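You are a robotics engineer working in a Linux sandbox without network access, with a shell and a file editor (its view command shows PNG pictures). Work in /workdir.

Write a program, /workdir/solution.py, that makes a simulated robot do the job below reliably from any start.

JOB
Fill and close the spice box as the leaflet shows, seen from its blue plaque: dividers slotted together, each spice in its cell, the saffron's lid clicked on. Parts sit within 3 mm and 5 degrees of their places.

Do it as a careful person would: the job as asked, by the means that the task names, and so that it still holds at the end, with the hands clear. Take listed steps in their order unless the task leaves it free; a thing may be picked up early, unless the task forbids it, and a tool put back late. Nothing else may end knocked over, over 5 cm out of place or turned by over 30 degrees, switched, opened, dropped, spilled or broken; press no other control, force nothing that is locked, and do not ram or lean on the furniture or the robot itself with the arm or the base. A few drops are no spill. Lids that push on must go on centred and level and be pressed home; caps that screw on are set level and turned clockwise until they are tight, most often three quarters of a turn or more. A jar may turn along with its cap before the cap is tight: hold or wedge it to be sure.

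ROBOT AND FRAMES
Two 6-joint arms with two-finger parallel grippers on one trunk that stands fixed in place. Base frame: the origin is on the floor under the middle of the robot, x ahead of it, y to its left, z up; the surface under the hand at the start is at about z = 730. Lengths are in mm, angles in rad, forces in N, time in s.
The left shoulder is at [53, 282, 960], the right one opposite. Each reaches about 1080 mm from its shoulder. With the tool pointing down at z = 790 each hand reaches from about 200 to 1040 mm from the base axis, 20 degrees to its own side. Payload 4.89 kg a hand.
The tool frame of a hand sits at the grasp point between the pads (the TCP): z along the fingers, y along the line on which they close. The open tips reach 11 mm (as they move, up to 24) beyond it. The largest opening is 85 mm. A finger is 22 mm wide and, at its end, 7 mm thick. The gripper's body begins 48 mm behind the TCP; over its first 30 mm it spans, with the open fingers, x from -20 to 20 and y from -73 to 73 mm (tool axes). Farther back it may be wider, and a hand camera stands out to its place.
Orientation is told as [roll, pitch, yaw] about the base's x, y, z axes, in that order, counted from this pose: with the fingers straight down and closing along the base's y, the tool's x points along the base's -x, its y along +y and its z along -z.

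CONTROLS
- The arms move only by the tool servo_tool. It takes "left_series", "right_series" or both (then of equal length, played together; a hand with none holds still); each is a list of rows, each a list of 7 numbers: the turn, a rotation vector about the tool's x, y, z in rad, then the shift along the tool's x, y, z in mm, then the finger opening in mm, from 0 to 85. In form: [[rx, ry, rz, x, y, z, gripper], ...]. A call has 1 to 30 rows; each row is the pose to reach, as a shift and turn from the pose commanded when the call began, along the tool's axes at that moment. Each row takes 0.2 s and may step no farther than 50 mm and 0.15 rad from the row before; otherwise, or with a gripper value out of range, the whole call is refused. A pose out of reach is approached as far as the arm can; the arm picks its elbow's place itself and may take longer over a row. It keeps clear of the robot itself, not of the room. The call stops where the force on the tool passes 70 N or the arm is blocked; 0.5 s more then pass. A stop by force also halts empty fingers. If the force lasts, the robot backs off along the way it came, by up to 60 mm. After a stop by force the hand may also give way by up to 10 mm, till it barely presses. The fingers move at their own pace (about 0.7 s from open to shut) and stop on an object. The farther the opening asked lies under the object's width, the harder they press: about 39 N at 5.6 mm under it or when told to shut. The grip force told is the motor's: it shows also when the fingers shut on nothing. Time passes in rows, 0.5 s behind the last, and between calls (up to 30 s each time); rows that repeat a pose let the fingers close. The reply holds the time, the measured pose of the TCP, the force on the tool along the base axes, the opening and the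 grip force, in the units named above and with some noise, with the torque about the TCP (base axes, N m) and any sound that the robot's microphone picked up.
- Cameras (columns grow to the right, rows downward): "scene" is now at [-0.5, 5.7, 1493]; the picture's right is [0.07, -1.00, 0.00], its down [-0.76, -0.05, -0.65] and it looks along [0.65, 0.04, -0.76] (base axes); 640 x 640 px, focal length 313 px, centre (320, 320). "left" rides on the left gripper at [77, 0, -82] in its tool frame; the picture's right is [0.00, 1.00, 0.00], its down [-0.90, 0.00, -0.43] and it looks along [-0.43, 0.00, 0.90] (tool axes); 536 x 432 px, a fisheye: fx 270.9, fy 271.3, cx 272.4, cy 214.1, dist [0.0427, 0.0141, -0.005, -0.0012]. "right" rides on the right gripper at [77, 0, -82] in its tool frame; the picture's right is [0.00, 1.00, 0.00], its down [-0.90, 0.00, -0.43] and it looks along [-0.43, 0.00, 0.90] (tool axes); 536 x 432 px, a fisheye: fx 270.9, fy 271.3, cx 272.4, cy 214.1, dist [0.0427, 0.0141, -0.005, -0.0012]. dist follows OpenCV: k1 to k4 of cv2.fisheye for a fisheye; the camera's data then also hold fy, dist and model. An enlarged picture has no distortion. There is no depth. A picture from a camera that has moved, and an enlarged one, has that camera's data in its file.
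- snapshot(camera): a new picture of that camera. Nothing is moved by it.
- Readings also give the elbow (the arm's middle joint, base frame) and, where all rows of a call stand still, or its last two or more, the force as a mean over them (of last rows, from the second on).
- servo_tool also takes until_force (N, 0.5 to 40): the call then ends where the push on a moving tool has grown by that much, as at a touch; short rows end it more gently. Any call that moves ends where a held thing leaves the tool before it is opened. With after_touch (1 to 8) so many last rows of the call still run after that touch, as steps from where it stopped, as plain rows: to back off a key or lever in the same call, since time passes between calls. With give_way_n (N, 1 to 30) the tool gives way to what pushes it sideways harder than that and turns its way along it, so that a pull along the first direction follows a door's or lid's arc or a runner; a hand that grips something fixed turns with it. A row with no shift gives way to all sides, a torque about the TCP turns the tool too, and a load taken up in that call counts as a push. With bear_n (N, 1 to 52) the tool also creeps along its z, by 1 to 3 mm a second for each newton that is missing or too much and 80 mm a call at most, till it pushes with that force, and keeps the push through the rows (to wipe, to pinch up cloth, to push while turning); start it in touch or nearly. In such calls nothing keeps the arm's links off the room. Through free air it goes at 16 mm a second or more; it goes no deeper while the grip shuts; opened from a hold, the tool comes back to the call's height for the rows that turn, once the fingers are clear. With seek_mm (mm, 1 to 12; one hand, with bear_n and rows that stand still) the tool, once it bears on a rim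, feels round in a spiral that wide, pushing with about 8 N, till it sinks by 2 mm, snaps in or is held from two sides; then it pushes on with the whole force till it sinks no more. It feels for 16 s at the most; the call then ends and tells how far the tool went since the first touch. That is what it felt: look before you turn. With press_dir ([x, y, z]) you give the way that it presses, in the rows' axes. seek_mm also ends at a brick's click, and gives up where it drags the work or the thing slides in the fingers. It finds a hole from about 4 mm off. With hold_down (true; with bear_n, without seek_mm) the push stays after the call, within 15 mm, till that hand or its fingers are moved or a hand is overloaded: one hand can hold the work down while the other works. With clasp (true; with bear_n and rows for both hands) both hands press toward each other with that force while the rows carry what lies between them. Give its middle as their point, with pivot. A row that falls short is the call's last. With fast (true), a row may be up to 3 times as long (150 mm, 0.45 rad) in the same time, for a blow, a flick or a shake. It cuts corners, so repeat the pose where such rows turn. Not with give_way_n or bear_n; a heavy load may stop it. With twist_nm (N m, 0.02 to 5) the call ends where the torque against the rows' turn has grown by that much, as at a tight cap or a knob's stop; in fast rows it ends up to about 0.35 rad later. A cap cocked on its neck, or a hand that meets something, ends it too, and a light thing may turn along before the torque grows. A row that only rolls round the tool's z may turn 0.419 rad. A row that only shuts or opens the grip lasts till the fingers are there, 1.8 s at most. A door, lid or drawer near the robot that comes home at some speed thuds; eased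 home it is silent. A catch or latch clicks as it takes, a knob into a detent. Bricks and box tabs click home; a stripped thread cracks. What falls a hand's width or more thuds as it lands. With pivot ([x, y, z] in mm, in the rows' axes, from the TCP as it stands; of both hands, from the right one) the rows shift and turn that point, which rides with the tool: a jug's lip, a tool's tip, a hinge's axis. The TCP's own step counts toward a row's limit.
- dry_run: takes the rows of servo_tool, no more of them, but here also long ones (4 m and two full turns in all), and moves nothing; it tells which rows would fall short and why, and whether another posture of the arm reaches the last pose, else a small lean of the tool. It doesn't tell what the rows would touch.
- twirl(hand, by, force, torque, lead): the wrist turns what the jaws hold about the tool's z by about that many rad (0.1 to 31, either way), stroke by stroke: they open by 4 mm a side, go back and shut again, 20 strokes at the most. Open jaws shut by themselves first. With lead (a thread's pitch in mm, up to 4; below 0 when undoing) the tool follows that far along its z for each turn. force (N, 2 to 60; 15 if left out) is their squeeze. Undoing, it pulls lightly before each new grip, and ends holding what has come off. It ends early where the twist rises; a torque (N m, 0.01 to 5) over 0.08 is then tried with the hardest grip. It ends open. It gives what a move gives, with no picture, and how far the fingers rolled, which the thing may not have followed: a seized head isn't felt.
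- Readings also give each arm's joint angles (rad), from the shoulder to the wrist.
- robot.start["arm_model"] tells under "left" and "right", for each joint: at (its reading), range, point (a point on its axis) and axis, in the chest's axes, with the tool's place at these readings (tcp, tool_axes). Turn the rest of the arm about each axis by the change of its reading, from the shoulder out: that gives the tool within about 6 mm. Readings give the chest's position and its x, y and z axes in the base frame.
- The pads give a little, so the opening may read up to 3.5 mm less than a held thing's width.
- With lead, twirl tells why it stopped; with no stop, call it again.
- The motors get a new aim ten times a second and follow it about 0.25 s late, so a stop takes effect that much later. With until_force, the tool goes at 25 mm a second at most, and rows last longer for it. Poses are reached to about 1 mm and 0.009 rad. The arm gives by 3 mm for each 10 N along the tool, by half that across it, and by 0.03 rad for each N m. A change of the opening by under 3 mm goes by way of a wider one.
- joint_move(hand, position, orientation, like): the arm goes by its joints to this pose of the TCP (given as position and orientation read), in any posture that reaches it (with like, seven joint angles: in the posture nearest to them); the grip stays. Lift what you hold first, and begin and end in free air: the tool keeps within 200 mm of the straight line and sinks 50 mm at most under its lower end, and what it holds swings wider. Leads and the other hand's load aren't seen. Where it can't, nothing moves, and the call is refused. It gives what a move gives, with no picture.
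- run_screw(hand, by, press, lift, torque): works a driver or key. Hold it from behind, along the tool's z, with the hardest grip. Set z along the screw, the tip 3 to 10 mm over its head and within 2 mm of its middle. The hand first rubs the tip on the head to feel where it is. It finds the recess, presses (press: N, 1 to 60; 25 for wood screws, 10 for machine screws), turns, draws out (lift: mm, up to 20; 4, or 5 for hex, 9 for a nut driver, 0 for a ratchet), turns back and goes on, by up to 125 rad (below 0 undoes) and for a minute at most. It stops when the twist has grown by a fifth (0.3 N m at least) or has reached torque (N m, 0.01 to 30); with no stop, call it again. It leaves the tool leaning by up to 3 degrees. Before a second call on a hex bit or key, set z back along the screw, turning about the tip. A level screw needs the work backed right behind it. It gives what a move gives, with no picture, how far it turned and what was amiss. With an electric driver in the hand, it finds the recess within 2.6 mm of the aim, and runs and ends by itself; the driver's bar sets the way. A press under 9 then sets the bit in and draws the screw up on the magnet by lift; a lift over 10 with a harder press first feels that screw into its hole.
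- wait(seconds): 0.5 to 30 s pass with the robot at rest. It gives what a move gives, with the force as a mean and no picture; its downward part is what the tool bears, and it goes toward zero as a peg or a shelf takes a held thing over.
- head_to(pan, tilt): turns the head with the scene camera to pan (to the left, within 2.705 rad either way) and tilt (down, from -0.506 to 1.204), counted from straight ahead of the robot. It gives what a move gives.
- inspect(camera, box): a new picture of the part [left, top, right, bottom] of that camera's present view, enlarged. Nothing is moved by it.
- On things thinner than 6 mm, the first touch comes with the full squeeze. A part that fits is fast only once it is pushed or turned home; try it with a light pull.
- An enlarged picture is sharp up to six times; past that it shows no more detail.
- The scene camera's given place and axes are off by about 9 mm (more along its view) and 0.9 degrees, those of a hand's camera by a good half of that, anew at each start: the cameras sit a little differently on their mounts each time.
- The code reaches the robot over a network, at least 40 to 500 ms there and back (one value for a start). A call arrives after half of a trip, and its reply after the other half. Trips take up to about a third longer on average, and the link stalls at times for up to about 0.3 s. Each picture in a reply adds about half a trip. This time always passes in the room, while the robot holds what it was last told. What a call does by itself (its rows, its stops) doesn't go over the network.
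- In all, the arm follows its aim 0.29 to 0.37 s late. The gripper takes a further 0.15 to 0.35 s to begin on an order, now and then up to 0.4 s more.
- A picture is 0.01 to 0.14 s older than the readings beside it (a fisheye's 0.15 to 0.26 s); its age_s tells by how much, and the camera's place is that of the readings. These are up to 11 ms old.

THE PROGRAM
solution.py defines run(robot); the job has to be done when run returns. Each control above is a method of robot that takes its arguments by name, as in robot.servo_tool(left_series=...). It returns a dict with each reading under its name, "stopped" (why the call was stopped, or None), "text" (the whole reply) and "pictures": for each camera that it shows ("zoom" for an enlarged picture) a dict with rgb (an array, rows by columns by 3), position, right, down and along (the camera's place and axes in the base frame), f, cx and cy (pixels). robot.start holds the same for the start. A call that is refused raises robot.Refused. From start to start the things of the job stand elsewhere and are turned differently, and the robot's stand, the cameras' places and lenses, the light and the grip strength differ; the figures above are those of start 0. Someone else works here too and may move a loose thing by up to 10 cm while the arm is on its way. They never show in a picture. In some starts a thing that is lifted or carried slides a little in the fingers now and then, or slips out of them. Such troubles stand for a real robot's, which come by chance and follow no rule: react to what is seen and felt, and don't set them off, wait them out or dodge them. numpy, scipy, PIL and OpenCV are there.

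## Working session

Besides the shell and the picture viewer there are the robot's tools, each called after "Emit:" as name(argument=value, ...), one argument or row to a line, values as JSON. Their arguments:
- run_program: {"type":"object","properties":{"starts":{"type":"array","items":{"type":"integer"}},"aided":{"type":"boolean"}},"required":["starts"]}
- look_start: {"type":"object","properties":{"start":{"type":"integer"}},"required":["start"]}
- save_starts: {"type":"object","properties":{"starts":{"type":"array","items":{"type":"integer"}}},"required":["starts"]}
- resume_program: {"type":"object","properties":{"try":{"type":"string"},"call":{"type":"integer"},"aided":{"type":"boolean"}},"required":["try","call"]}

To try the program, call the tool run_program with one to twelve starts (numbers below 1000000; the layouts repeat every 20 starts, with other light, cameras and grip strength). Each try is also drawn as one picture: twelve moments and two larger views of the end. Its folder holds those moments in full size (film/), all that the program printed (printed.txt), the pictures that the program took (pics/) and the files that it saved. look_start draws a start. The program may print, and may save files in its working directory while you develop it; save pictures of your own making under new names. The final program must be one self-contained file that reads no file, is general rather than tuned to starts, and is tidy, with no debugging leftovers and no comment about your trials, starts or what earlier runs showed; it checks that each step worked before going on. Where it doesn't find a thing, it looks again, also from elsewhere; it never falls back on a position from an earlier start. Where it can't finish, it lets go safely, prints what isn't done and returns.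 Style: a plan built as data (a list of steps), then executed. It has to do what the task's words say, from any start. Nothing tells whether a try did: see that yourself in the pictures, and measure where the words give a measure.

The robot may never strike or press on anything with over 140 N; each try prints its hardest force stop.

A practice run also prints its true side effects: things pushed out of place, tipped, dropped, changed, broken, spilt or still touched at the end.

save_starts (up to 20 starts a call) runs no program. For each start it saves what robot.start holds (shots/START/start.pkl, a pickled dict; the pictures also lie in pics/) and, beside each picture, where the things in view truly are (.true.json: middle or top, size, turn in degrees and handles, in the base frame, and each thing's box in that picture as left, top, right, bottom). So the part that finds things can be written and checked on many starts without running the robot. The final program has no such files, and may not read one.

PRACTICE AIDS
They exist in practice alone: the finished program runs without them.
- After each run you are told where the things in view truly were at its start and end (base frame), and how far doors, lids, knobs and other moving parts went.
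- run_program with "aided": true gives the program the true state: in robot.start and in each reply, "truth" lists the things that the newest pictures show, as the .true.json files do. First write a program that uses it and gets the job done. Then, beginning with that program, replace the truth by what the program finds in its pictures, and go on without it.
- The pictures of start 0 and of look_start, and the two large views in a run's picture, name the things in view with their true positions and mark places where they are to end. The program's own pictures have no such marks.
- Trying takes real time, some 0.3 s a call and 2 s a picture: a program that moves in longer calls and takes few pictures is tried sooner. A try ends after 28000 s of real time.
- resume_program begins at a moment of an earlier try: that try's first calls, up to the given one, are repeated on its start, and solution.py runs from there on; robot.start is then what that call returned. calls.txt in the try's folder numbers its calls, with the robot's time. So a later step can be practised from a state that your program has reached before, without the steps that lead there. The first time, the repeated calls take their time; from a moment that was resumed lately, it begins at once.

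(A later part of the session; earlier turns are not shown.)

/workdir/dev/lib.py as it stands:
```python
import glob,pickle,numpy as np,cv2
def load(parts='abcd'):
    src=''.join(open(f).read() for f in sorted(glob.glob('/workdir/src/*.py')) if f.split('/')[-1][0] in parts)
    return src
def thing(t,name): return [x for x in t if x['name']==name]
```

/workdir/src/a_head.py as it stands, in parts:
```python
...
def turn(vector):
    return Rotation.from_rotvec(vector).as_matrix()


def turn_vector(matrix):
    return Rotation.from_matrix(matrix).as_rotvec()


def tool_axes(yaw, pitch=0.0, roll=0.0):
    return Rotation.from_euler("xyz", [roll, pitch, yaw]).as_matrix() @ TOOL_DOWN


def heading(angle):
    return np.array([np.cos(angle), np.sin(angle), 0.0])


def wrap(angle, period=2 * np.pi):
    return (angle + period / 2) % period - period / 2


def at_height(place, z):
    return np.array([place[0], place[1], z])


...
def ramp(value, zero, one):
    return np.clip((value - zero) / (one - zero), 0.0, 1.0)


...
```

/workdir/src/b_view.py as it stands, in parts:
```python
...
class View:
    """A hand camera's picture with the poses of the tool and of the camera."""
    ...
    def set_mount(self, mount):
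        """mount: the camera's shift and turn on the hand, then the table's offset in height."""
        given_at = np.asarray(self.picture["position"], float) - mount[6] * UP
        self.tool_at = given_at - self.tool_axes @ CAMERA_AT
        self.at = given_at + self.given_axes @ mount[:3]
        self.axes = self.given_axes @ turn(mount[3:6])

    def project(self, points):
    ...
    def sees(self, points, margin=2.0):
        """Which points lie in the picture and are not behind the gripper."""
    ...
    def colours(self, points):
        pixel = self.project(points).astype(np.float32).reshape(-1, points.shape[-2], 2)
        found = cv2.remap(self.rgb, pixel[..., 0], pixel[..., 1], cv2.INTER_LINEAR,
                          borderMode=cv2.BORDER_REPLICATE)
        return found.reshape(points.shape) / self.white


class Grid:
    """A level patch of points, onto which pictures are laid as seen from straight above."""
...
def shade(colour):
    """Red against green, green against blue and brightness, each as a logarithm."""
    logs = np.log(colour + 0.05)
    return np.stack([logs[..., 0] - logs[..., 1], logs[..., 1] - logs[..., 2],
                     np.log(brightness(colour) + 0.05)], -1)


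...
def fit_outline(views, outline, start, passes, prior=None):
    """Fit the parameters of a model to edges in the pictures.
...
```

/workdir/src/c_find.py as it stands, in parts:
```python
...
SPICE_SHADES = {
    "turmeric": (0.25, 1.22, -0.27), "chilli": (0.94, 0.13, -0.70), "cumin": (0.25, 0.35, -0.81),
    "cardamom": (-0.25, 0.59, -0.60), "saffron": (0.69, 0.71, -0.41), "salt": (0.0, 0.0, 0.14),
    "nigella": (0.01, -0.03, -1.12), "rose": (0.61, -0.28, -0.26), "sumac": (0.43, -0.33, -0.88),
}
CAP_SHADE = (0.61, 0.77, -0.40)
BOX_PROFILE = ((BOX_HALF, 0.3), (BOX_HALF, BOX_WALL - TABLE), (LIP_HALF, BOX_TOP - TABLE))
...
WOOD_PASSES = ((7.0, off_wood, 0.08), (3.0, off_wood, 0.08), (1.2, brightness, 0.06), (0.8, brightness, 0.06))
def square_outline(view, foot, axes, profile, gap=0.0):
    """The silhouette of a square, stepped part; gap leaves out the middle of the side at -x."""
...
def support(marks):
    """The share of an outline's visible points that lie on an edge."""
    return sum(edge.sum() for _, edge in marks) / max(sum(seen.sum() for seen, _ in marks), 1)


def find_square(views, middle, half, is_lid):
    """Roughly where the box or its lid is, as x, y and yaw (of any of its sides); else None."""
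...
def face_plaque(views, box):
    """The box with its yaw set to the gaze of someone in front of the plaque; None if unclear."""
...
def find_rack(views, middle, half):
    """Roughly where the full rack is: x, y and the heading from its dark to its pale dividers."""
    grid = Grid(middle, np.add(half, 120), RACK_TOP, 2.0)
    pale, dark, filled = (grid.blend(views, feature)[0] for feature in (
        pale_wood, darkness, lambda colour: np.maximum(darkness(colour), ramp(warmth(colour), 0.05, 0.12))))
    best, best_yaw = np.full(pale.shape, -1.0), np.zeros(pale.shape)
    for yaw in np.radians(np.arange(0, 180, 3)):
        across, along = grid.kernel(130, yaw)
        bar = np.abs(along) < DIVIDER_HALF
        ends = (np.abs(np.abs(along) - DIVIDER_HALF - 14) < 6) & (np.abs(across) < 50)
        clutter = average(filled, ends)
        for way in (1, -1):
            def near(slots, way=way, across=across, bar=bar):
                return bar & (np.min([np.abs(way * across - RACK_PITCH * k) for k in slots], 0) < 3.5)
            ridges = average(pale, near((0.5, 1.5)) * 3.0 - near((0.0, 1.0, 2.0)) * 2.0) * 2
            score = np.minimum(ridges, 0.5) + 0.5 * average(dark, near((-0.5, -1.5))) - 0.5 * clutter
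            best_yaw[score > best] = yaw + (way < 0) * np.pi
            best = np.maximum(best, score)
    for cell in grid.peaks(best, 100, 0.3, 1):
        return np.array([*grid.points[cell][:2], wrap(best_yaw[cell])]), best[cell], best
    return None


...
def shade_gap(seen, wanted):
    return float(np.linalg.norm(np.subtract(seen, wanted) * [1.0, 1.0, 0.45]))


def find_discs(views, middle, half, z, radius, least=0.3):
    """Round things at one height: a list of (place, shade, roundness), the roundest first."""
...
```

```bash
cd /workdir; python3 - <<'EOF'
s=open('src/c_find.py').read()
s=s.replace("""        return np.array([*grid.points[cell][:2], wrap(best_yaw[cell])]), best[cell], best""","""        return np.array([*grid.points[cell][:2], wrap(best_yaw[cell])])""")
s+='''def circle_outline(middle, axes, radius):
    angles = np.linspace(0, 2 * np.pi, 72, endpoint=False)
    outward = np.stack([np.cos(angles), np.sin(angles), 0 * angles], 1) @ axes.T
    return middle + radius * outward, np.cross(axes[:, 2], outward), outward


def unlike(colour):
    """A feature that rises away from a colour."""
    root = np.sqrt(colour)
    return lambda other: np.linalg.norm(np.sqrt(other) - root, axis=-1)


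def disc_passes(view, middle):
    feature = unlike(np.median(view.colours(Grid(middle, 12, middle[2], 2.0).points).reshape(-1, 3), 0))
    return (2.5, feature, 0.03), (1.2, feature, 0.03), (0.8, feature, 0.03)


def divider_outline(top, axes):
    """The edges of a divider's upper face, which runs along the x of its axes."""
    steps = np.concatenate([np.linspace(-87, -35, 14), np.linspace(-24, 24, 12), np.linspace(35, 87, 14)])
    x, y = np.eye(3)[:2]
    points, along, outward = [], [], []
    for way in (1, -1):
        points += [step * x + way * DIVIDER_THICK / 2 * y for step in steps]
        along += [x] * len(steps)
        outward += [way * y] * len(steps)
    for way in (1, -1):
        points += [way * DIVIDER_HALF * x + step * y for step in np.linspace(-1.2, 1.2, 5)]
        along += [y] * 5
        outward += [way * x] * 5
    return top + np.array(points) @ axes.T, np.array(along) @ axes.T, np.array(outward) @ axes.T


def find_divider(view, guess, z, reach=11.0):
    """A standing divider near a guess (x, y, yaw) and its colour, from a view along it; or None."""
    steps, offsets = np.arange(-84.0, 85.0, 2.0), np.arange(-reach - 4, reach + 4.1, 0.25)
    best = (0.0, None)
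    for yaw in guess[2] + np.radians(np.arange(-6, 6.1, 0.5)):
        along, across = heading(yaw), heading(yaw + np.pi / 2)
        points = at_height(guess, z) + steps[:, None, None] * along + offsets[:, None] * across
        slope = gaussian_filter1d(np.sqrt(view.colours(points)), 2.0, axis=1, order=1)
        rise = np.minimum(np.linalg.norm(slope, axis=-1) * view.sees(points), 0.012).mean(0) / 0.012
        width = int(round(DIVIDER_THICK / 0.25))
        pair = np.sqrt(rise[:-width] * rise[width:])
        if pair.max() > best[0]:
            best = (pair.max(), yaw, at_height(guess, z) + (offsets[pair.argmax()] + DIVIDER_THICK / 2) * across)
    dbg('divider pair', best)
    if best[0] < 0.4:
        return None
    _, yaw, middle = best
    steps = np.arange(-120.0, 120.1, 0.5)
    line = view.colours(middle + steps[:, None] * heading(yaw))
    colour = np.median(line[np.abs(steps) < 70], 0)
    alike = ramp(unlike(colour)(line), 0.25, 0.1) - 0.5
    length = int(4 * DIVIDER_HALF) | 1
    middle = middle + steps[np.convolve(alike, np.ones(length), "same").argmax()] * heading(yaw)
    feature = unlike(colour)
    place, marks = fit_outline([view], lambda _, p: divider_outline(at_height(p, z), turn(p[2] * UP)),
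                               [*middle[:2], yaw], ((2.0, feature, 0.02), (0.8, feature, 0.02)))
    dbg('divider fit', place, support(marks), marks[0][1][-10:].sum(), shade(colour))
    if support(marks) < 0.5 or marks[0][1][-10:].sum() < 4:
        return None
    return place, colour


'''
open('src/c_find.py','w').write(s)
EOF
cat > src/d_hand.py <<'EOF'
# ---------------------------------------------------------------- the hands

class Trouble(Exception):
    """A step did not come out as it should."""


def pose(place, yaw, pitch=0.0, roll=0.0):
    return np.array([*place[:3], yaw, pitch, roll], float)


def shifted(start, x=0.0, y=0.0, z=0.0):
    return start + [x, y, z, 0, 0, 0]


class Hand:
    """One arm.  A pose is (x, y, z, yaw, pitch, roll), in the frame that its camera measures in."""

    def __init__(self, robot, side):
        self.robot, self.side = robot, side
        self.lens = robot.start["pictures"][side]
        self.mount, self.offset = np.zeros(7), np.zeros(3)
        self.note(robot.start)
        self.ordered, self.grip = self.reading.copy(), min(self.opening, 85.0)

    def note(self, reply):
        self.reply = reply
        self.reading = np.array([*reply[f"{self.side}_position"], *reply[f"{self.side}_orientation"][::-1]])
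        self.opening = reply[f"{self.side}_width"]
        self.force = np.array(reply[f"{self.side}_contact_force"])
        self.torque = np.array(reply[f"{self.side}_wrist_torque"])

    @property
    def at(self):
        return shifted(self.reading, *self.offset)

    @property
    def aim(self):
        return shifted(self.ordered, *self.offset)

    def play(self, poses, grip=None, **options):
        """Run through poses, one to a row; gives why the call was stopped, or None."""
        self.grip = self.grip if grip is None else grip
        path = np.array([self.ordered] + [shifted(step, *-self.offset) for step in poses])
        axes = tool_axes(*path[0, 3:])
        rows = [[*turn_vector(axes.T @ tool_axes(*step[3:])), *(step[:3] - path[0, :3]) @ axes, self.grip]
                for step in path[1:]]
        self.note(self.robot.servo_tool(**{f"{self.side}_series": np.array(rows).tolist()}, **options))
        stopped = self.reply["stopped"]
        self.ordered = path[-1]
        if stopped:
            fine = np.linspace(path[:-1], path[1:], 21).reshape(-1, 6)
            self.ordered = fine[np.linalg.norm((fine - self.reading) * [1, 1, 1, 100, 100, 100], axis=1).argmin()]
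        elif "bear_n" in options:
            self.ordered = self.ordered.copy()
            self.ordered[2] = self.reading[2]
        if np.linalg.norm((self.ordered - self.reading) * [1, 1, 1, 100, 100, 100]) > 6:
            self.ordered = self.reading.copy()
        dbg('   play', self.side, len(poses), options, stopped and stopped[:90], self.at, self.force, self.torque, self.opening, sound(self.reply))
        return stopped

    def line(self, goal, step, grip=None, rest=3, **options):
        """Go straight to a pose in rows of at most step mm, then rest; gives why it stopped, or None."""
        start = self.aim
        count = max(np.linalg.norm(goal[:3] - start[:3]) / step, np.linalg.norm(goal[3:] - start[3:]) / 0.13)
        shares = np.linspace(0, 1, int(count) + 2)[1:]
        if step > 10 and len(shares) > 1:
            shares = np.concatenate([[shares[0] / 3], shares[:-1], [1 - shares[0] / 3, 1.0]])
        poses = [start + share * (goal - start) for share in shares] + [goal] * rest
        size = 30 if np.abs(goal[3:] - start[3:]).sum() < 2.8 else 20
        for first in range(0, len(poses), size):
            stopped = self.play(poses[first:first + size], grip, **options)
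            if stopped:
                return stopped
        return None

    def move(self, goal, step=40.0, grip=None, rest=3):
        stopped = self.line(goal, step, grip, rest)
        if stopped or np.linalg.norm(self.at[:3] - goal[:3]) > 8:
            raise Trouble(f"the {self.side} hand did not get to its place ({stopped})")

    def touch(self, goal, force, step):
        """Go towards a pose until something pushes back; tells whether it did."""
        stopped = self.line(goal, step, rest=0, until_force=force)
        if stopped and "as much as was asked" not in stopped:
            raise Trouble(f"the {self.side} hand was stopped ({stopped})")
        return bool(stopped)

    def rise(self, z, step=25.0):
        if self.aim[2] < z - 0.5:
            self.move(pose(at_height(self.aim, z), *self.aim[3:]), step, rest=0)

    def travel(self, goal, clear, step=40.0, grip=None):
        """Go to a pose, crossing over at no less than the clear height."""
        self.rise(clear)
        if goal[2] < clear:
            self.move(pose(at_height(goal, clear), *goal[3:]), step, grip, rest=0)
        self.move(goal, step, grip)

    def set_grip(self, opening):
        self.play([self.aim] * 5, opening)

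    def look(self, around=None):
        """A picture: the whole view, or the part that holds the given points, enlarged."""
        if around is None:
            picture = self.robot.snapshot(camera=self.side)["pictures"][self.side]
        else:
            axes = tool_axes(*self.reading[3:])
            right, down, along = (axes @ CAMERA_AXES).T
            blind = View({**self.lens, "position": self.reading[:3] + axes @ CAMERA_AT,
                          "right": right, "down": down, "along": along}, self.opening, self.mount)
            pixels = blind.project(np.reshape(around, (-1, 3)))
            size = np.array(self.lens["rgb"].shape[1::-1])
            low = np.clip(pixels.min(0) - 8, 0, size - 60)
            high = np.clip(pixels.max(0) + 8, low + 50, size - 1)
            picture = self.robot.inspect(camera=self.side, box=[int(v) for v in (*low, *high)])["pictures"]["zoom"]
        view = View(picture, self.opening, self.mount)
        gap = view.tool_at - self.reading[:3] - self.offset
        if np.linalg.norm(gap) < 3:
            self.offset = self.offset + 0.25 * gap
        return view


def camera_over(place, height, yaw, pitch):
    """The pose that puts the camera at a height above a place."""
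    return pose(at_height(place, height) - tool_axes(yaw, pitch) @ CAMERA_AT, yaw, pitch)


def cube(middle, half):
    return np.asarray(middle[:3]) + np.array(np.meshgrid(*[[-1, 1]] * 3)).T.reshape(-1, 3) * half


EOF
cat > src/e_job.py <<'EOF'
# ---------------------------------------------------------------- the job

CLEAR = TABLE + 130.0
PARKED = {"left": pose((470, 470, 1060), 0.0), "right": pose((470, -450, 1060), 0.0)}
CALIBRATION_VIEWS = (  # the camera's shift ahead and its height over the box, the tool's yaw and pitch
    (0, 260, 0.0, 0.3), (0, 230, 1.45, 0.3), (0, 300, 0.7, 0.0), (-130, 250, 0.0, -0.2),
    (0, 190, -0.6, 0.2), (0, 230, -1.45, 0.3))


class Job:
    def __init__(self, robot):
        self.left, self.right = Hand(robot, "left"), Hand(robot, "right")
        self.box = self.rack = self.lid = None
        self.discs = {}


def park(hand):
    hand.travel(PARKED[hand.side], TABLE + 250, grip=85.0)


def scan(hand, spots, height=TABLE + 400):
    views = []
    for spot in spots:
        hand.travel(camera_over(spot, height, 0.0, 0.15), CLEAR, grip=85.0)
        views.append(hand.look())
    return views


def survey(job):
    park(job.right)
    views = scan(job.left, [(450, 290), (620, 290), (790, 290)])
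    job.box = find_square(views, (620, 90), (250, 200), False)
    job.lid = find_square(views, (820, 330), (200, 200), True)
    job.rack = find_rack(views, (570, 340), (220, 200))
    dbg('survey', job.box, job.lid, job.rack)


def calibrate(job, hand):
    views = []
    for ahead, height, yaw, pitch in CALIBRATION_VIEWS:
        hand.travel(camera_over(job.box + [ahead, 0, 0], BOX_WALL + height, yaw, pitch), CLEAR, grip=85.0)
        views.append(hand.look())
        if len(views) == 1:
            job.box = find_square(views, job.box, 60, False)

    def outline(view, values):
        view.set_mount(values[3:])
        return square_outline(view, at_height(values, TABLE), turn(values[2] * UP), BOX_PROFILE, gap)

    spread = np.array([6, 6, 6, 0.012, 0.012, 0.012, 3])
    gap = 0.0
    values, _ = fit_outline(views, outline, [*job.box, *hand.mount], ((15.0, off_wood, 0.08),) + WOOD_PASSES[:2],
                            lambda values: values[3:] / spread)
    values[:3] = face_plaque(views, values[:3])
    gap = PLAQUE_HALF + 8
    values, marks = fit_outline(views, outline, values, WOOD_PASSES[2:], lambda values: 0.3 * values[3:] / spread)
    dbg('calibrate', hand.side, values, [round(support([m]), 2) for m in marks])
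    hand.offset = hand.offset + (hand.mount[6] - values[9]) * UP
    job.box, hand.mount = values[:3], values[3:]


def set_up(job):
    survey(job)
    calibrate(job, job.left)
    park(job.left)
    calibrate(job, job.right)
    views = scan(job.right, [(400, -90), (590, -90), (780, -90)])
    found = find_discs(views, (630, -85), (400, 390), TABLE + CUP_HIGH, CUP_RIM)
    for name, wanted in SPICE_SHADES.items():
        job.discs[name] = [place for place, seen, _ in found if shade_gap(seen, wanted) < 0.25]
    found = find_discs(views, (630, -85), (400, 390), TABLE + CAP_HIGH, CAP_RADIUS)
    job.discs["cap"] = [place for place, seen, _ in found if shade_gap(seen, CAP_SHADE) < 0.25]
    dbg({k: v[:2] for k, v in job.discs.items()})
    park(job.right)


def sight_box(job, view):
    box, marks = fit_outline([view], box_outline, job.box, WOOD_PASSES)
    dbg('box', box, support(marks), marks[0][1].sum())
    job.box = box


def in_tool(view, place, axes):
    return (place - view.tool_at) @ view.tool_axes, view.tool_axes.T @ axes


def tool_for(place, axes, held, near_yaw):
    """The tool's pose that brings a held thing to a place and turn."""
    tool = axes @ held[1].T
    roll, pitch, yaw = Rotation.from_matrix(tool @ TOOL_DOWN).as_euler("xyz")
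    return pose(place - tool @ held[0], near_yaw + wrap(yaw - near_yaw), pitch, roll)


def fit_divider(job, slot, across):
    hand = job.left
    guess = np.array([*(at_height(job.rack, 0) + (slot - 1.5) * RACK_PITCH * heading(job.rack[2]))[:2],
                      wrap(job.rack[2] + np.pi / 2, np.pi)])
    for height in (TABLE + 150, TABLE + 150):
        hand.travel(pose(at_height(guess, height), guess[2]), CLEAR, grip=40.0)
        view = hand.look(at_height(guess, RACK_TOP) + np.outer([-115, 115], heading(guess[2])))
        guess, colour = find_divider(view, guess, RACK_TOP)
    top = at_height(guess, RACK_TOP)
    hand.move(pose(top + 32 * UP, guess[2]), grip=18.0)
    hand.touch(pose(top + 4 * UP, guess[2]), 6, 5)
    hand.set_grip(0.0)
    view = hand.look()
    held = in_tool(view, top, turn(guess[2] * UP))
    dbg('held', held[0], turn_vector(held[1] @ TOOL_DOWN))
    hand.move(pose(at_height(top, TABLE + 110), guess[2]), 15)
    near = lambda: hand.at[:3] + np.array([[100, 0, 4], [10, 0, 4]]) @ tool_axes(*hand.at[3:]).T
    hand.look(near())
    axis = job.box[2] + (np.pi / 2 if slot < 2 else 0.0)
    yaw = wrap(axis, np.pi)

    def goal(z):
        axis = job.box[2] + (np.pi / 2 if slot < 2 else 0.0)
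        place = at_height(job.box, z) + across * GROOVE * heading(axis + np.pi / 2)
        return tool_for(place, turn((yaw + wrap(axis - yaw, np.pi)) * UP), held, yaw)

    hand.move(goal(TABLE + 106), 25)
    sight_box(job, hand.look())
    hand.look(near())
    hand.move(goal(BOX_TOP + DIVIDER_HIGH + 3), 8)
    hand.look(near())
    dbg('goal', goal(BOX_TOP))
    hand.touch(goal(BOX_TOP + DIVIDER_HIGH - 5), 3, 1)
    for attempt in range(4):
        if hand.at[2] < goal(BOX_TOP + DIVIDER_HIGH - 4)[2] or hand.at[2] < goal(BOX_TOP + 10)[2]:
            hand.touch(goal(BOX_TOP + 3), 5, 2) or hand.touch(goal(BOX_TOP - 3), 5, 1)
        dbg('depth', hand.at[2] - goal(BOX_TOP)[2])
        if hand.at[2] < goal(BOX_TOP)[2] + 1.5:
            break
        base = pose(at_height(goal(BOX_TOP), hand.aim[2]), *goal(BOX_TOP)[3:])
        size = 0.6 + 0.3 * attempt
        rows = [base + [*(size * heading(k * np.pi / 3))[:2], 0, 0.006 * np.sin(k * 0.7), 0, 0] for k in range(12)]
        hand.play(rows + [base] * 2, bear_n=3)
    hand.set_grip(14.0)
    hand.rise(CLEAR)
    hand.move(camera_over(job.box, BOX_WALL + 200, 0.0, 0.2), grip=85.0)
    sight_box(job, hand.look())


def run(robot):
    job = Job(robot)
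    set_up(job)
    for slot, across in enumerate((1, -1, 1, -1)):
        fit_divider(job, slot, across)
EOF
cat > dev/harness.py <<'EOF'


# ---- dev harness
import pickle as _pickle
np.set_printoptions(suppress=True, linewidth=250, precision=2)
_LOG = []


def _fmt(x):
    if isinstance(x, np.ndarray) and x.ndim == 1 and x.dtype.kind == 'f':
        return '[' + ' '.join(f'{v:.4f}' if abs(v) < 0.1 else f'{v:.3f}' if abs(v) < 4 else f'{v:.2f}' for v in x) + ']'
    if isinstance(x, (float, np.floating)):
        return f'{x:.2f}'
    if isinstance(x, (tuple, list)):
        return '(' + ', '.join(_fmt(v) for v in x) + ')'
    return str(x)


def dbg(*a):
    print(f'#{len(_LOG) - 1}', *[_fmt(x) for x in a], flush=True)


def sound(reply):
    return [l for l in reply['text'].split('\n') if 'sound' in l.lower() or 'heard' in l.lower() or 'click' in l.lower() or 'thud' in l.lower()] or ''


def _strip(r):
    r = dict(r)
    r['pictures'] = {k: {a: b for a, b in p.items() if a != 'rgb'} for k, p in r.get('pictures', {}).items()}
    return r


class _Rec:
    def __init__(self, robot):
        self._r = robot
        self.start = robot.start
        self.Refused = robot.Refused
        _LOG.append(('start', {}, _strip(robot.start)))

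    def __getattr__(self, name):
        def call(**kw):
            try:
                r = getattr(self._r, name)(**kw)
            except self.Refused as e:
                _LOG.append((name, kw, str(e)))
                raise
            _LOG.append((name, kw, _strip(r)))
            return r
        return call


_run = run


def run(robot):
    try:
        _run(_Rec(robot))
    finally:
        if not getattr(robot, 'replay', False):
            _pickle.dump(_LOG, open('log.pkl', 'wb'))
EOF
cat > dev/build.py <<'EOF'
import sys,glob,re
src=''.join(open(f).read() for f in sorted(glob.glob('/workdir/src/*.py')))
if len(sys.argv)>1 and sys.argv[1]=='final':
    src=''.join(l for l in src.splitlines(True) if not l.lstrip().startswith('dbg('))
else:
    src+=open('/workdir/dev/harness.py').read()
    for f in sys.argv[1:]: src+=open(f).read()
compile(src,'solution.py','exec')
open('/workdir/solution.py','w').write(src)
EOF
cat >> dev/lib.py <<'EOF'
def getlog(d):
    L=pickle.load(open(d+'/log.pkl','rb'));return L
def getpic(d,L,i,cam=None):
    r=L[i][2];k=cam or list(r['pictures'])[0];p=dict(r['pictures'][k])
    p['rgb']=cv2.imread(f'{d}/pics/{i:03d}_{k}.png')[...,::-1].copy();return p
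class Replay:
    replay=True
    class Refused(Exception):pass
    def __init__(s,d):
        s.d=d;s.L=getlog(d);s.i=0;s.start=s.get(0)
    def get(s,i):
        r=dict(s.L[i][2]);r['pictures']={k:getpic(s.d,s.L,i,k) for k in r['pictures']};return r
    def __getattr__(s,name):
        def call(**kw):
            s.i+=1
            if s.i>=len(s.L) or s.L[s.i][0]!=name: raise SystemExit(f'replay diverged at {s.i}: {name}')
            return s.get(s.i)
        return call
def dbg(*a): print(*a)
EOF
python3 dev/build.py
```

```text
(no output)
```

Emit:
run_program(
  starts=[0,21,22],
  aided=true,
)

```text
start 0: the program crashed; ended at 97 s after 42 calls; force stops 0; side effects: none; picture: runs/009_start0/film.png
truly, at the start (base frame, mm): spice box middle [619.0, 70.0, 748.0], turned -90.0 degrees; dark divider middle [423.0, 343.0, 750.0], turned -129.0 degrees; dark divider middle [447.0, 324.0, 750.0], turned -129.0 degrees; pale divider middle [470.0, 305.0, 750.0], turned -129.0 degrees; pale divider middle [494.0, 287.0, 750.0], turned -129.0 degrees; turmeric cup middle [597.0, -240.0, 753.0], turned 123.0 degrees; chilli cup middle [593.0, -316.0, 753.0], turned 83.0 degrees; cumin cup middle [446.0, -164.0, 753.0], turned 38.0 degrees; cardamom cup middle [544.0, -104.0, 753.0], turned -25.0 degrees; saffron cup middle [498.0, -242.0, 753.0], turned -6.0 degrees; salt cup middle [725.0, -104.0, 753.0], turned 179.0 degrees; nigella cup middle [445.0, 116.0, 753.0], turned 5.0 degrees; rose petal cup middle [766.0, 175.0, 753.0], turned -20.0 degrees; sumac cup middle [672.0, -174.0, 753.0], turned -5.0 degrees; spice box lid middle [810.0, 358.0, 761.0], turned -87.0 degrees; saffron cup lid middle [718.0, -289.0, 736.0], turned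 111.0 degrees
truly, at the end (base frame, mm): spice box middle [619.0, 70.0, 748.0], turned -90.0 degrees; dark divider middle [423.0, 343.0, 750.0], turned -129.0 degrees; dark divider middle [447.0, 324.0, 750.0], turned -129.0 degrees; pale divider middle [470.0, 305.0, 750.0], turned -129.0 degrees; pale divider middle [494.0, 287.0, 750.0], turned -129.0 degrees; turmeric cup middle [597.0, -240.0, 753.0], turned 123.0 degrees; chilli cup middle [593.0, -316.0, 753.0], turned 83.0 degrees; cumin cup middle [446.0, -164.0, 753.0], turned 38.0 degrees; cardamom cup middle [544.0, -104.0, 753.0], turned -25.0 degrees; saffron cup middle [498.0, -242.0, 753.0], turned -6.0 degrees; salt cup middle [725.0, -104.0, 753.0], turned 179.0 degrees; nigella cup middle [445.0, 116.0, 753.0], turned 5.0 degrees; rose petal cup middle [766.0, 175.0, 753.0], turned -20.0 degrees; sumac cup middle [672.0, -174.0, 753.0], turned -5.0 degrees; spice box lid middle [810.0, 358.0, 761.0], turned -87.0 degrees; saffron cup lid middle [718.0, -289.0, 736.0], turned 111.0 degrees
.30 
#24    play right 20 {} None [669.40 69.90 919.20 0.0020 0.302 -0.0030] [0.200 -0.300 -0.600] [0.0000 0.0200 -0.0300] 85.20 
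#26    play right 17 {} None [622.78 116.34 889.69 1.451 0.299 0.0000] [0.0000 -0.900 -0.300] [-0.0100 0.0100 0.0000] 85.20 
#28    play right 12 {} None [675.70 117.69 978.62 0.702 0.0020 0.0050] [0.0000 -1.000 -0.500] [-0.0100 -0.0400 -0.0300] 85.20 
#30    play right 11 {} None [579.10 68.14 946.02 0.0020 -0.199 0.0040] [0.100 -0.100 -0.300] [0.0000 0.0000 0.0200] 85.20 
#32    play right 8 {} None [666.36 34.26 861.29 -0.599 0.198 0.0000] [1.100 0.100 -0.100] [-0.0100 0.0000 -0.0200] 85.20 
#33    play right 4 {} None [665.36 33.96 855.49 -0.597 0.198 0.0020] [-1.100 -0.600 0.200] [0.0200 0.0200 0.0200] 85.20 
#35    play right 1 {} None [665.33 34.43 860.87 -0.599 0.198 0.0020] [0.400 0.300 0.0000] [0.0400 -0.0100 0.0300] 85.20 
#36    play right 12 {} None [623.13 18.73 889.47 -1.450 0.298 0.0030] [-0.500 -0.100 -0.600] [-0.0100 -0.0300 0.0100] 85.20 
#37 calibrate right [619.66 70.90 0.0012 0.734 1.934 -3.676 -0.0004 0.0131 -0.0070 -1.188] (1.00, 0.98, 1.00, 1.00, 0.97, 0.98)
#38    play right 17 {} None [463.02 -89.10 1038.64 -0.0040 0.154 0.0040] [0.300 -0.500 0.200] [0.0400 0.0200 -0.0300] 85.20 
#40    play right 10 {} None [653.66 -90.37 1037.98 -0.0040 0.154 0.0040] [0.300 0.200 -0.100] [0.0100 0.0400 0.0000] 85.20 
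#42    play right 10 {} None [816.19 -90.30 1036.03 -0.0040 0.148 0.0040] [-0.100 -0.400 -0.800] [-0.0200 -0.0100 -0.0400] 85.20 
Traceback (most recent call last):
  File "solution.py", line 807, in run
    _run(_Rec(robot))
    ~~~~^^^^^^^^^^^^^
  File "solution.py", line 748, in run
    set_up(job)
    ~~~~~~^^^^^
  File "solution.py", line 670, in set_up
    views = scan(job.right, [(400, -90), (590, -90), (780, -90)])
  File "solution.py", line 627, in scan
    hand.travel(camera_over(spot, height, 0.0, 0.15), CLEAR, grip=85.0)
    ~~~~~~~~~~~^^^^^^^^^^^^^^^^^^^^^^^^^^^^^^^^^^^^^^^^^^^^^^^^^^^^^^^^
  File "solution.py", line 569, in travel
    self.move(goal, step, grip)
    ~~~~~~~~~^^^^^^^^^^^^^^^^^^
  File "solution.py", line 551, in move
    raise Trouble(f"the {self.side} hand did not get to its place ({stopped})")
<run_path>.Trouble: the right hand did not get to its place (None)

start 21: the program crashed; ended at 87 s after 42 calls; force stops 0; side effects: none; picture: runs/009_start21/film.png
truly, at the start (base frame, mm): spice box middle [658.0, 77.0, 748.0], turned -86.0 degrees; dark divider middle [601.0, 347.0, 750.0], turned -110.0 degrees; dark divider middle [629.0, 337.0, 750.0], turned -110.0 degrees; pale divider middle [657.0, 327.0, 750.0], turned -110.0 degrees; pale divider middle [686.0, 316.0, 750.0], turned -110.0 degrees; turmeric cup middle [490.0, -159.0, 753.0], turned 152.0 degrees; chilli cup middle [813.0, -126.0, 753.0], turned 100.0 degrees; cumin cup middle [728.0, -263.0, 753.0], turned -58.0 degrees; cardamom cup middle [630.0, -217.0, 753.0], turned 111.0 degrees; saffron cup middle [626.0, -93.0, 753.0], turned 96.0 degrees; salt cup middle [478.0, -68.0, 753.0], turned 153.0 degrees; nigella cup middle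 [497.0, 122.0, 753.0], turned -89.0 degrees; rose petal cup middle [421.0, -246.0, 753.0], turned -179.0 degrees; sumac cup middle [716.0, -134.0, 753.0], turned -180.0 degrees; spice box lid middle [864.0, 354.0, 761.0], turned -10.0 degrees; saffron cup lid middle [825.0, 69.0, 736.0], turned -67.0 degrees
truly, at the end (base frame, mm): spice box middle [658.0, 77.0, 748.0], turned -86.0 degrees; dark divider middle [601.0, 347.0, 750.0], turned -110.0 degrees; dark divider middle [629.0, 337.0, 750.0], turned -110.0 degrees; pale divider middle [657.0, 327.0, 750.0], turned -110.0 degrees; pale divider middle [686.0, 316.0, 750.0], turned -110.0 degrees; turmeric cup middle [490.0, -159.0, 753.0], turned 152.0 degrees; chilli cup middle [813.0, -126.0, 753.0], turned 100.0 degrees; cumin cup middle [728.0, -263.0, 753.0], turned -58.0 degrees; cardamom cup middle [630.0, -217.0, 753.0], turned 111.0 degrees; saffron cup middle [626.0, -93.0, 753.0], turned 96.0 degrees; salt cup middle [478.0, -68.0, 753.0], turned 153.0 degrees; nigella cup middle [497.0, 122.0, 753.0], turned -89.0 degrees; rose petal cup middle [421.0, -246.0, 753.0], turned -179.0 degrees; sumac cup middle [716.0, -134.0, 753.0], turned -180.0 degrees; spice box lid middle [864.0, 354.0, 761.0], turned -10.0 degrees; saffron cup lid middle [825.0, 69.0, 736.0], turned -67.0 degrees
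0 0.0200] 85.30 
#24    play right 20 {} None [709.00 75.20 919.80 0.0030 0.300 0.0020] [0.200 -0.100 0.600] [0.0300 0.0000 0.0100] 85.10 
#26    play right 17 {} None [662.53 125.15 890.34 1.452 0.300 0.0000] [-0.300 0.0000 -0.300] [-0.0300 -0.0300 -0.0100] 85.10 
#28    play right 12 {} None [714.63 125.98 977.91 0.700 -0.0020 0.0020] [0.100 0.600 0.0000] [0.0100 -0.0200 -0.0100] 85.10 
#30    play right 11 {} None [617.52 76.88 945.88 -0.0020 -0.205 0.0020] [0.100 -1.500 0.600] [0.0300 0.0100 0.0000] 85.10 
#32    play right 8 {} None [704.53 42.90 860.32 -0.600 0.201 0.0020] [-0.400 -0.700 0.500] [0.0700 0.0100 -0.0100] 85.10 
#33    play right 4 {} None [705.43 43.20 855.12 -0.598 0.199 0.0040] [-0.100 0.100 0.200] [0.0300 0.0400 -0.0400] 85.10 
#35    play right 1 {} None [705.12 43.07 860.30 -0.598 0.199 0.0040] [-0.200 0.200 0.300] [-0.0100 0.0100 0.0100] 85.10 
#36    play right 12 {} None [662.72 27.97 890.70 -1.447 0.300 0.0030] [-1.000 0.500 1.000] [0.0200 0.0100 0.0100] 85.10 
#37 calibrate right [657.91 75.27 0.0742 1.037 1.008 7.93 0.0004 -0.0038 0.0044 -1.182] (1.00, 0.99, 1.00, 0.92, 1.00, 0.98)
#38    play right 17 {} None [463.38 -90.46 1036.57 0.0000 0.150 0.0020] [-0.500 0.400 -0.400] [-0.0300 -0.0200 0.0200] 85.10 
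#40    play right 10 {} None [653.53 -91.18 1038.41 0.0000 0.150 0.0020] [-0.300 -0.100 0.300] [0.0000 -0.0100 0.0000] 85.10 
#42    play right 10 {} None [815.55 -90.98 1036.73 0.0000 0.145 0.0020] [-0.100 -0.800 0.200] [0.0000 -0.0200 0.0900] 85.10 
Traceback (most recent call last):
  File "solution.py", line 807, in run
    _run(_Rec(robot))
    ~~~~^^^^^^^^^^^^^
  File "solution.py", line 748, in run
    set_up(job)
    ~~~~~~^^^^^
  File "solution.py", line 670, in set_up
    views = scan(job.right, [(400, -90), (590, -90), (780, -90)])
  File "solution.py", line 627, in scan
    hand.travel(camera_over(spot, height, 0.0, 0.15), CLEAR, grip=85.0)
    ~~~~~~~~~~~^^^^^^^^^^^^^^^^^^^^^^^^^^^^^^^^^^^^^^^^^^^^^^^^^^^^^^^^
  File "solution.py", line 569, in travel
    self.move(goal, step, grip)
    ~~~~~~~~~^^^^^^^^^^^^^^^^^^
  File "solution.py", line 551, in move
    raise Trouble(f"the {self.side} hand did not get to its place ({stopped})")
<run_path>.Trouble: the right hand did not get to its place (None)

start 22: the program crashed; ended at 94 s after 42 calls; force stops 0; side effects: none; picture: runs/009_start22/film.png
truly, at the start (base frame, mm): spice box middle [509.0, 26.0, 748.0], turned -119.0 degrees; dark divider middle [571.0, 335.0, 750.0], turned -106.0 degrees; dark divider middle [600.0, 327.0, 750.0], turned -106.0 degrees; pale divider middle [629.0, 318.0, 750.0], turned -106.0 degrees; pale divider middle [658.0, 310.0, 750.0], turned -106.0 degrees; turmeric cup middle [817.0, -175.0, 753.0], turned 34.0 degrees; chilli cup middle [777.0, -44.0, 753.0], turned 138.0 degrees; cumin cup middle [706.0, 68.0, 753.0], turned -34.0 degrees; cardamom cup middle [726.0, -129.0, 753.0], turned -1.0 degrees; saffron cup middle [786.0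, 42.0, 753.0], turned 78.0 degrees; salt cup middle [629.0, -226.0, 753.0], turned -24.0 degrees; nigella cup middle [728.0, -199.0, 753.0], turned -13.0 degrees; rose petal cup middle [713.0, 169.0, 753.0], turned -144.0 degrees; sumac cup middle [441.0, -300.0, 753.0], turned -105.0 degrees; spice box lid middle [887.0, 358.0, 761.0], turned -81.0 degrees; saffron cup lid middle [835.0, 132.0, 736.0], turned -89.0 degrees
truly, at the end (base frame, mm): spice box middle [509.0, 26.0, 748.0], turned -119.0 degrees; dark divider middle [571.0, 335.0, 750.0], turned -106.0 degrees; dark divider middle [600.0, 327.0, 750.0], turned -106.0 degrees; pale divider middle [629.0, 318.0, 750.0], turned -106.0 degrees; pale divider middle [658.0, 310.0, 750.0], turned -106.0 degrees; turmeric cup middle [817.0, -175.0, 753.0], turned 34.0 degrees; chilli cup middle [777.0, -44.0, 753.0], turned 138.0 degrees; cumin cup middle [706.0, 68.0, 753.0], turned -34.0 degrees; cardamom cup middle [726.0, -129.0, 753.0], turned -1.0 degrees; saffron cup middle [786.0, 42.0, 753.0], turned 78.0 degrees; salt cup middle [629.0, -226.0, 753.0], turned -24.0 degrees; nigella cup middle [728.0, -199.0, 753.0], turned -13.0 degrees; rose petal cup middle [713.0, 169.0, 753.0], turned -144.0 degrees; sumac cup middle [441.0, -300.0, 753.0], turned -105.0 degrees; spice box lid middle [887.0, 358.0, 761.0], turned -81.0 degrees; saffron cup lid middle [835.0, 132.0, 736.0], turned -89.0 degrees
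200] 85.20 
#24    play right 18 {} None [557.30 27.30 920.70 0.0030 0.299 0.0020] [0.300 -0.400 -0.500] [0.0600 0.0000 -0.0100] 85.40 
#26    play right 17 {} None [519.13 77.51 889.05 1.445 0.295 -0.0030] [-0.300 0.200 -0.500] [-0.0200 0.0100 0.0100] 85.40 
#28    play right 12 {} None [572.31 76.69 977.89 0.701 0.0030 0.0000] [0.0000 0.100 0.200] [-0.0100 0.0200 -0.0100] 85.40 
#30    play right 11 {} None [476.54 26.48 945.85 -0.0010 -0.199 0.0020] [-0.600 -0.400 0.300] [0.0100 0.0000 0.0200] 85.40 
#32    play right 8 {} None [562.90 -6.69 860.29 -0.597 0.197 0.0020] [0.100 0.400 -0.100] [0.0200 0.0000 0.0100] 85.40 
#33    play right 4 {} None [563.00 -6.69 855.09 -0.595 0.196 0.0040] [0.300 0.100 -0.300] [0.0000 -0.0300 0.0000] 85.40 
#35    play right 1 {} None [562.74 -6.80 860.20 -0.595 0.196 0.0040] [0.0000 0.800 -0.600] [0.0000 -0.0100 -0.0100] 85.40 
#36    play right 12 {} None [519.64 -22.30 889.10 -1.448 0.299 0.0020] [-0.800 -0.400 0.300] [-0.0200 -0.0300 0.0000] 85.40 
#37 calibrate right [510.37 26.60 -0.510 -0.726 -2.695 3.450 0.0033 -0.0001 0.0019 -1.086] (1.00, 1.00, 1.00, 0.84, 1.00, 1.00)
#38    play right 17 {} None [464.80 -88.92 1037.42 0.0000 0.150 -0.0030] [-0.500 0.100 0.900] [0.0100 -0.0100 -0.0300] 85.40 
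#40    play right 10 {} None [654.29 -89.92 1037.16 0.0000 0.150 -0.0030] [0.100 0.100 0.0000] [0.0200 -0.0100 0.0100] 85.40 
#42    play right 10 {} None [817.69 -90.60 1033.89 0.0000 0.147 -0.0020] [0.600 -1.400 0.500] [0.0200 -0.0200 0.0300] 85.40 
Traceback (most recent call last):
  File "solution.py", line 807, in run
    _run(_Rec(robot))
    ~~~~^^^^^^^^^^^^^
  File "solution.py", line 748, in run
    set_up(job)
    ~~~~~~^^^^^
  File "solution.py", line 670, in set_up
    views = scan(job.right, [(400, -90), (590, -90), (780, -90)])
  File "solution.py", line 627, in scan
    hand.travel(camera_over(spot, height, 0.0, 0.15), CLEAR, grip=85.0)
    ~~~~~~~~~~~^^^^^^^^^^^^^^^^^^^^^^^^^^^^^^^^^^^^^^^^^^^^^^^^^^^^^^^^
  File "solution.py", line 569, in travel
    self.move(goal, step, grip)
    ~~~~~~~~~^^^^^^^^^^^^^^^^^^
  File "solution.py", line 551, in move
    raise Trouble(f"the {self.side} hand did not get to its place ({stopped})")
<run_path>.Trouble: the right hand did not get to its place (None)
```

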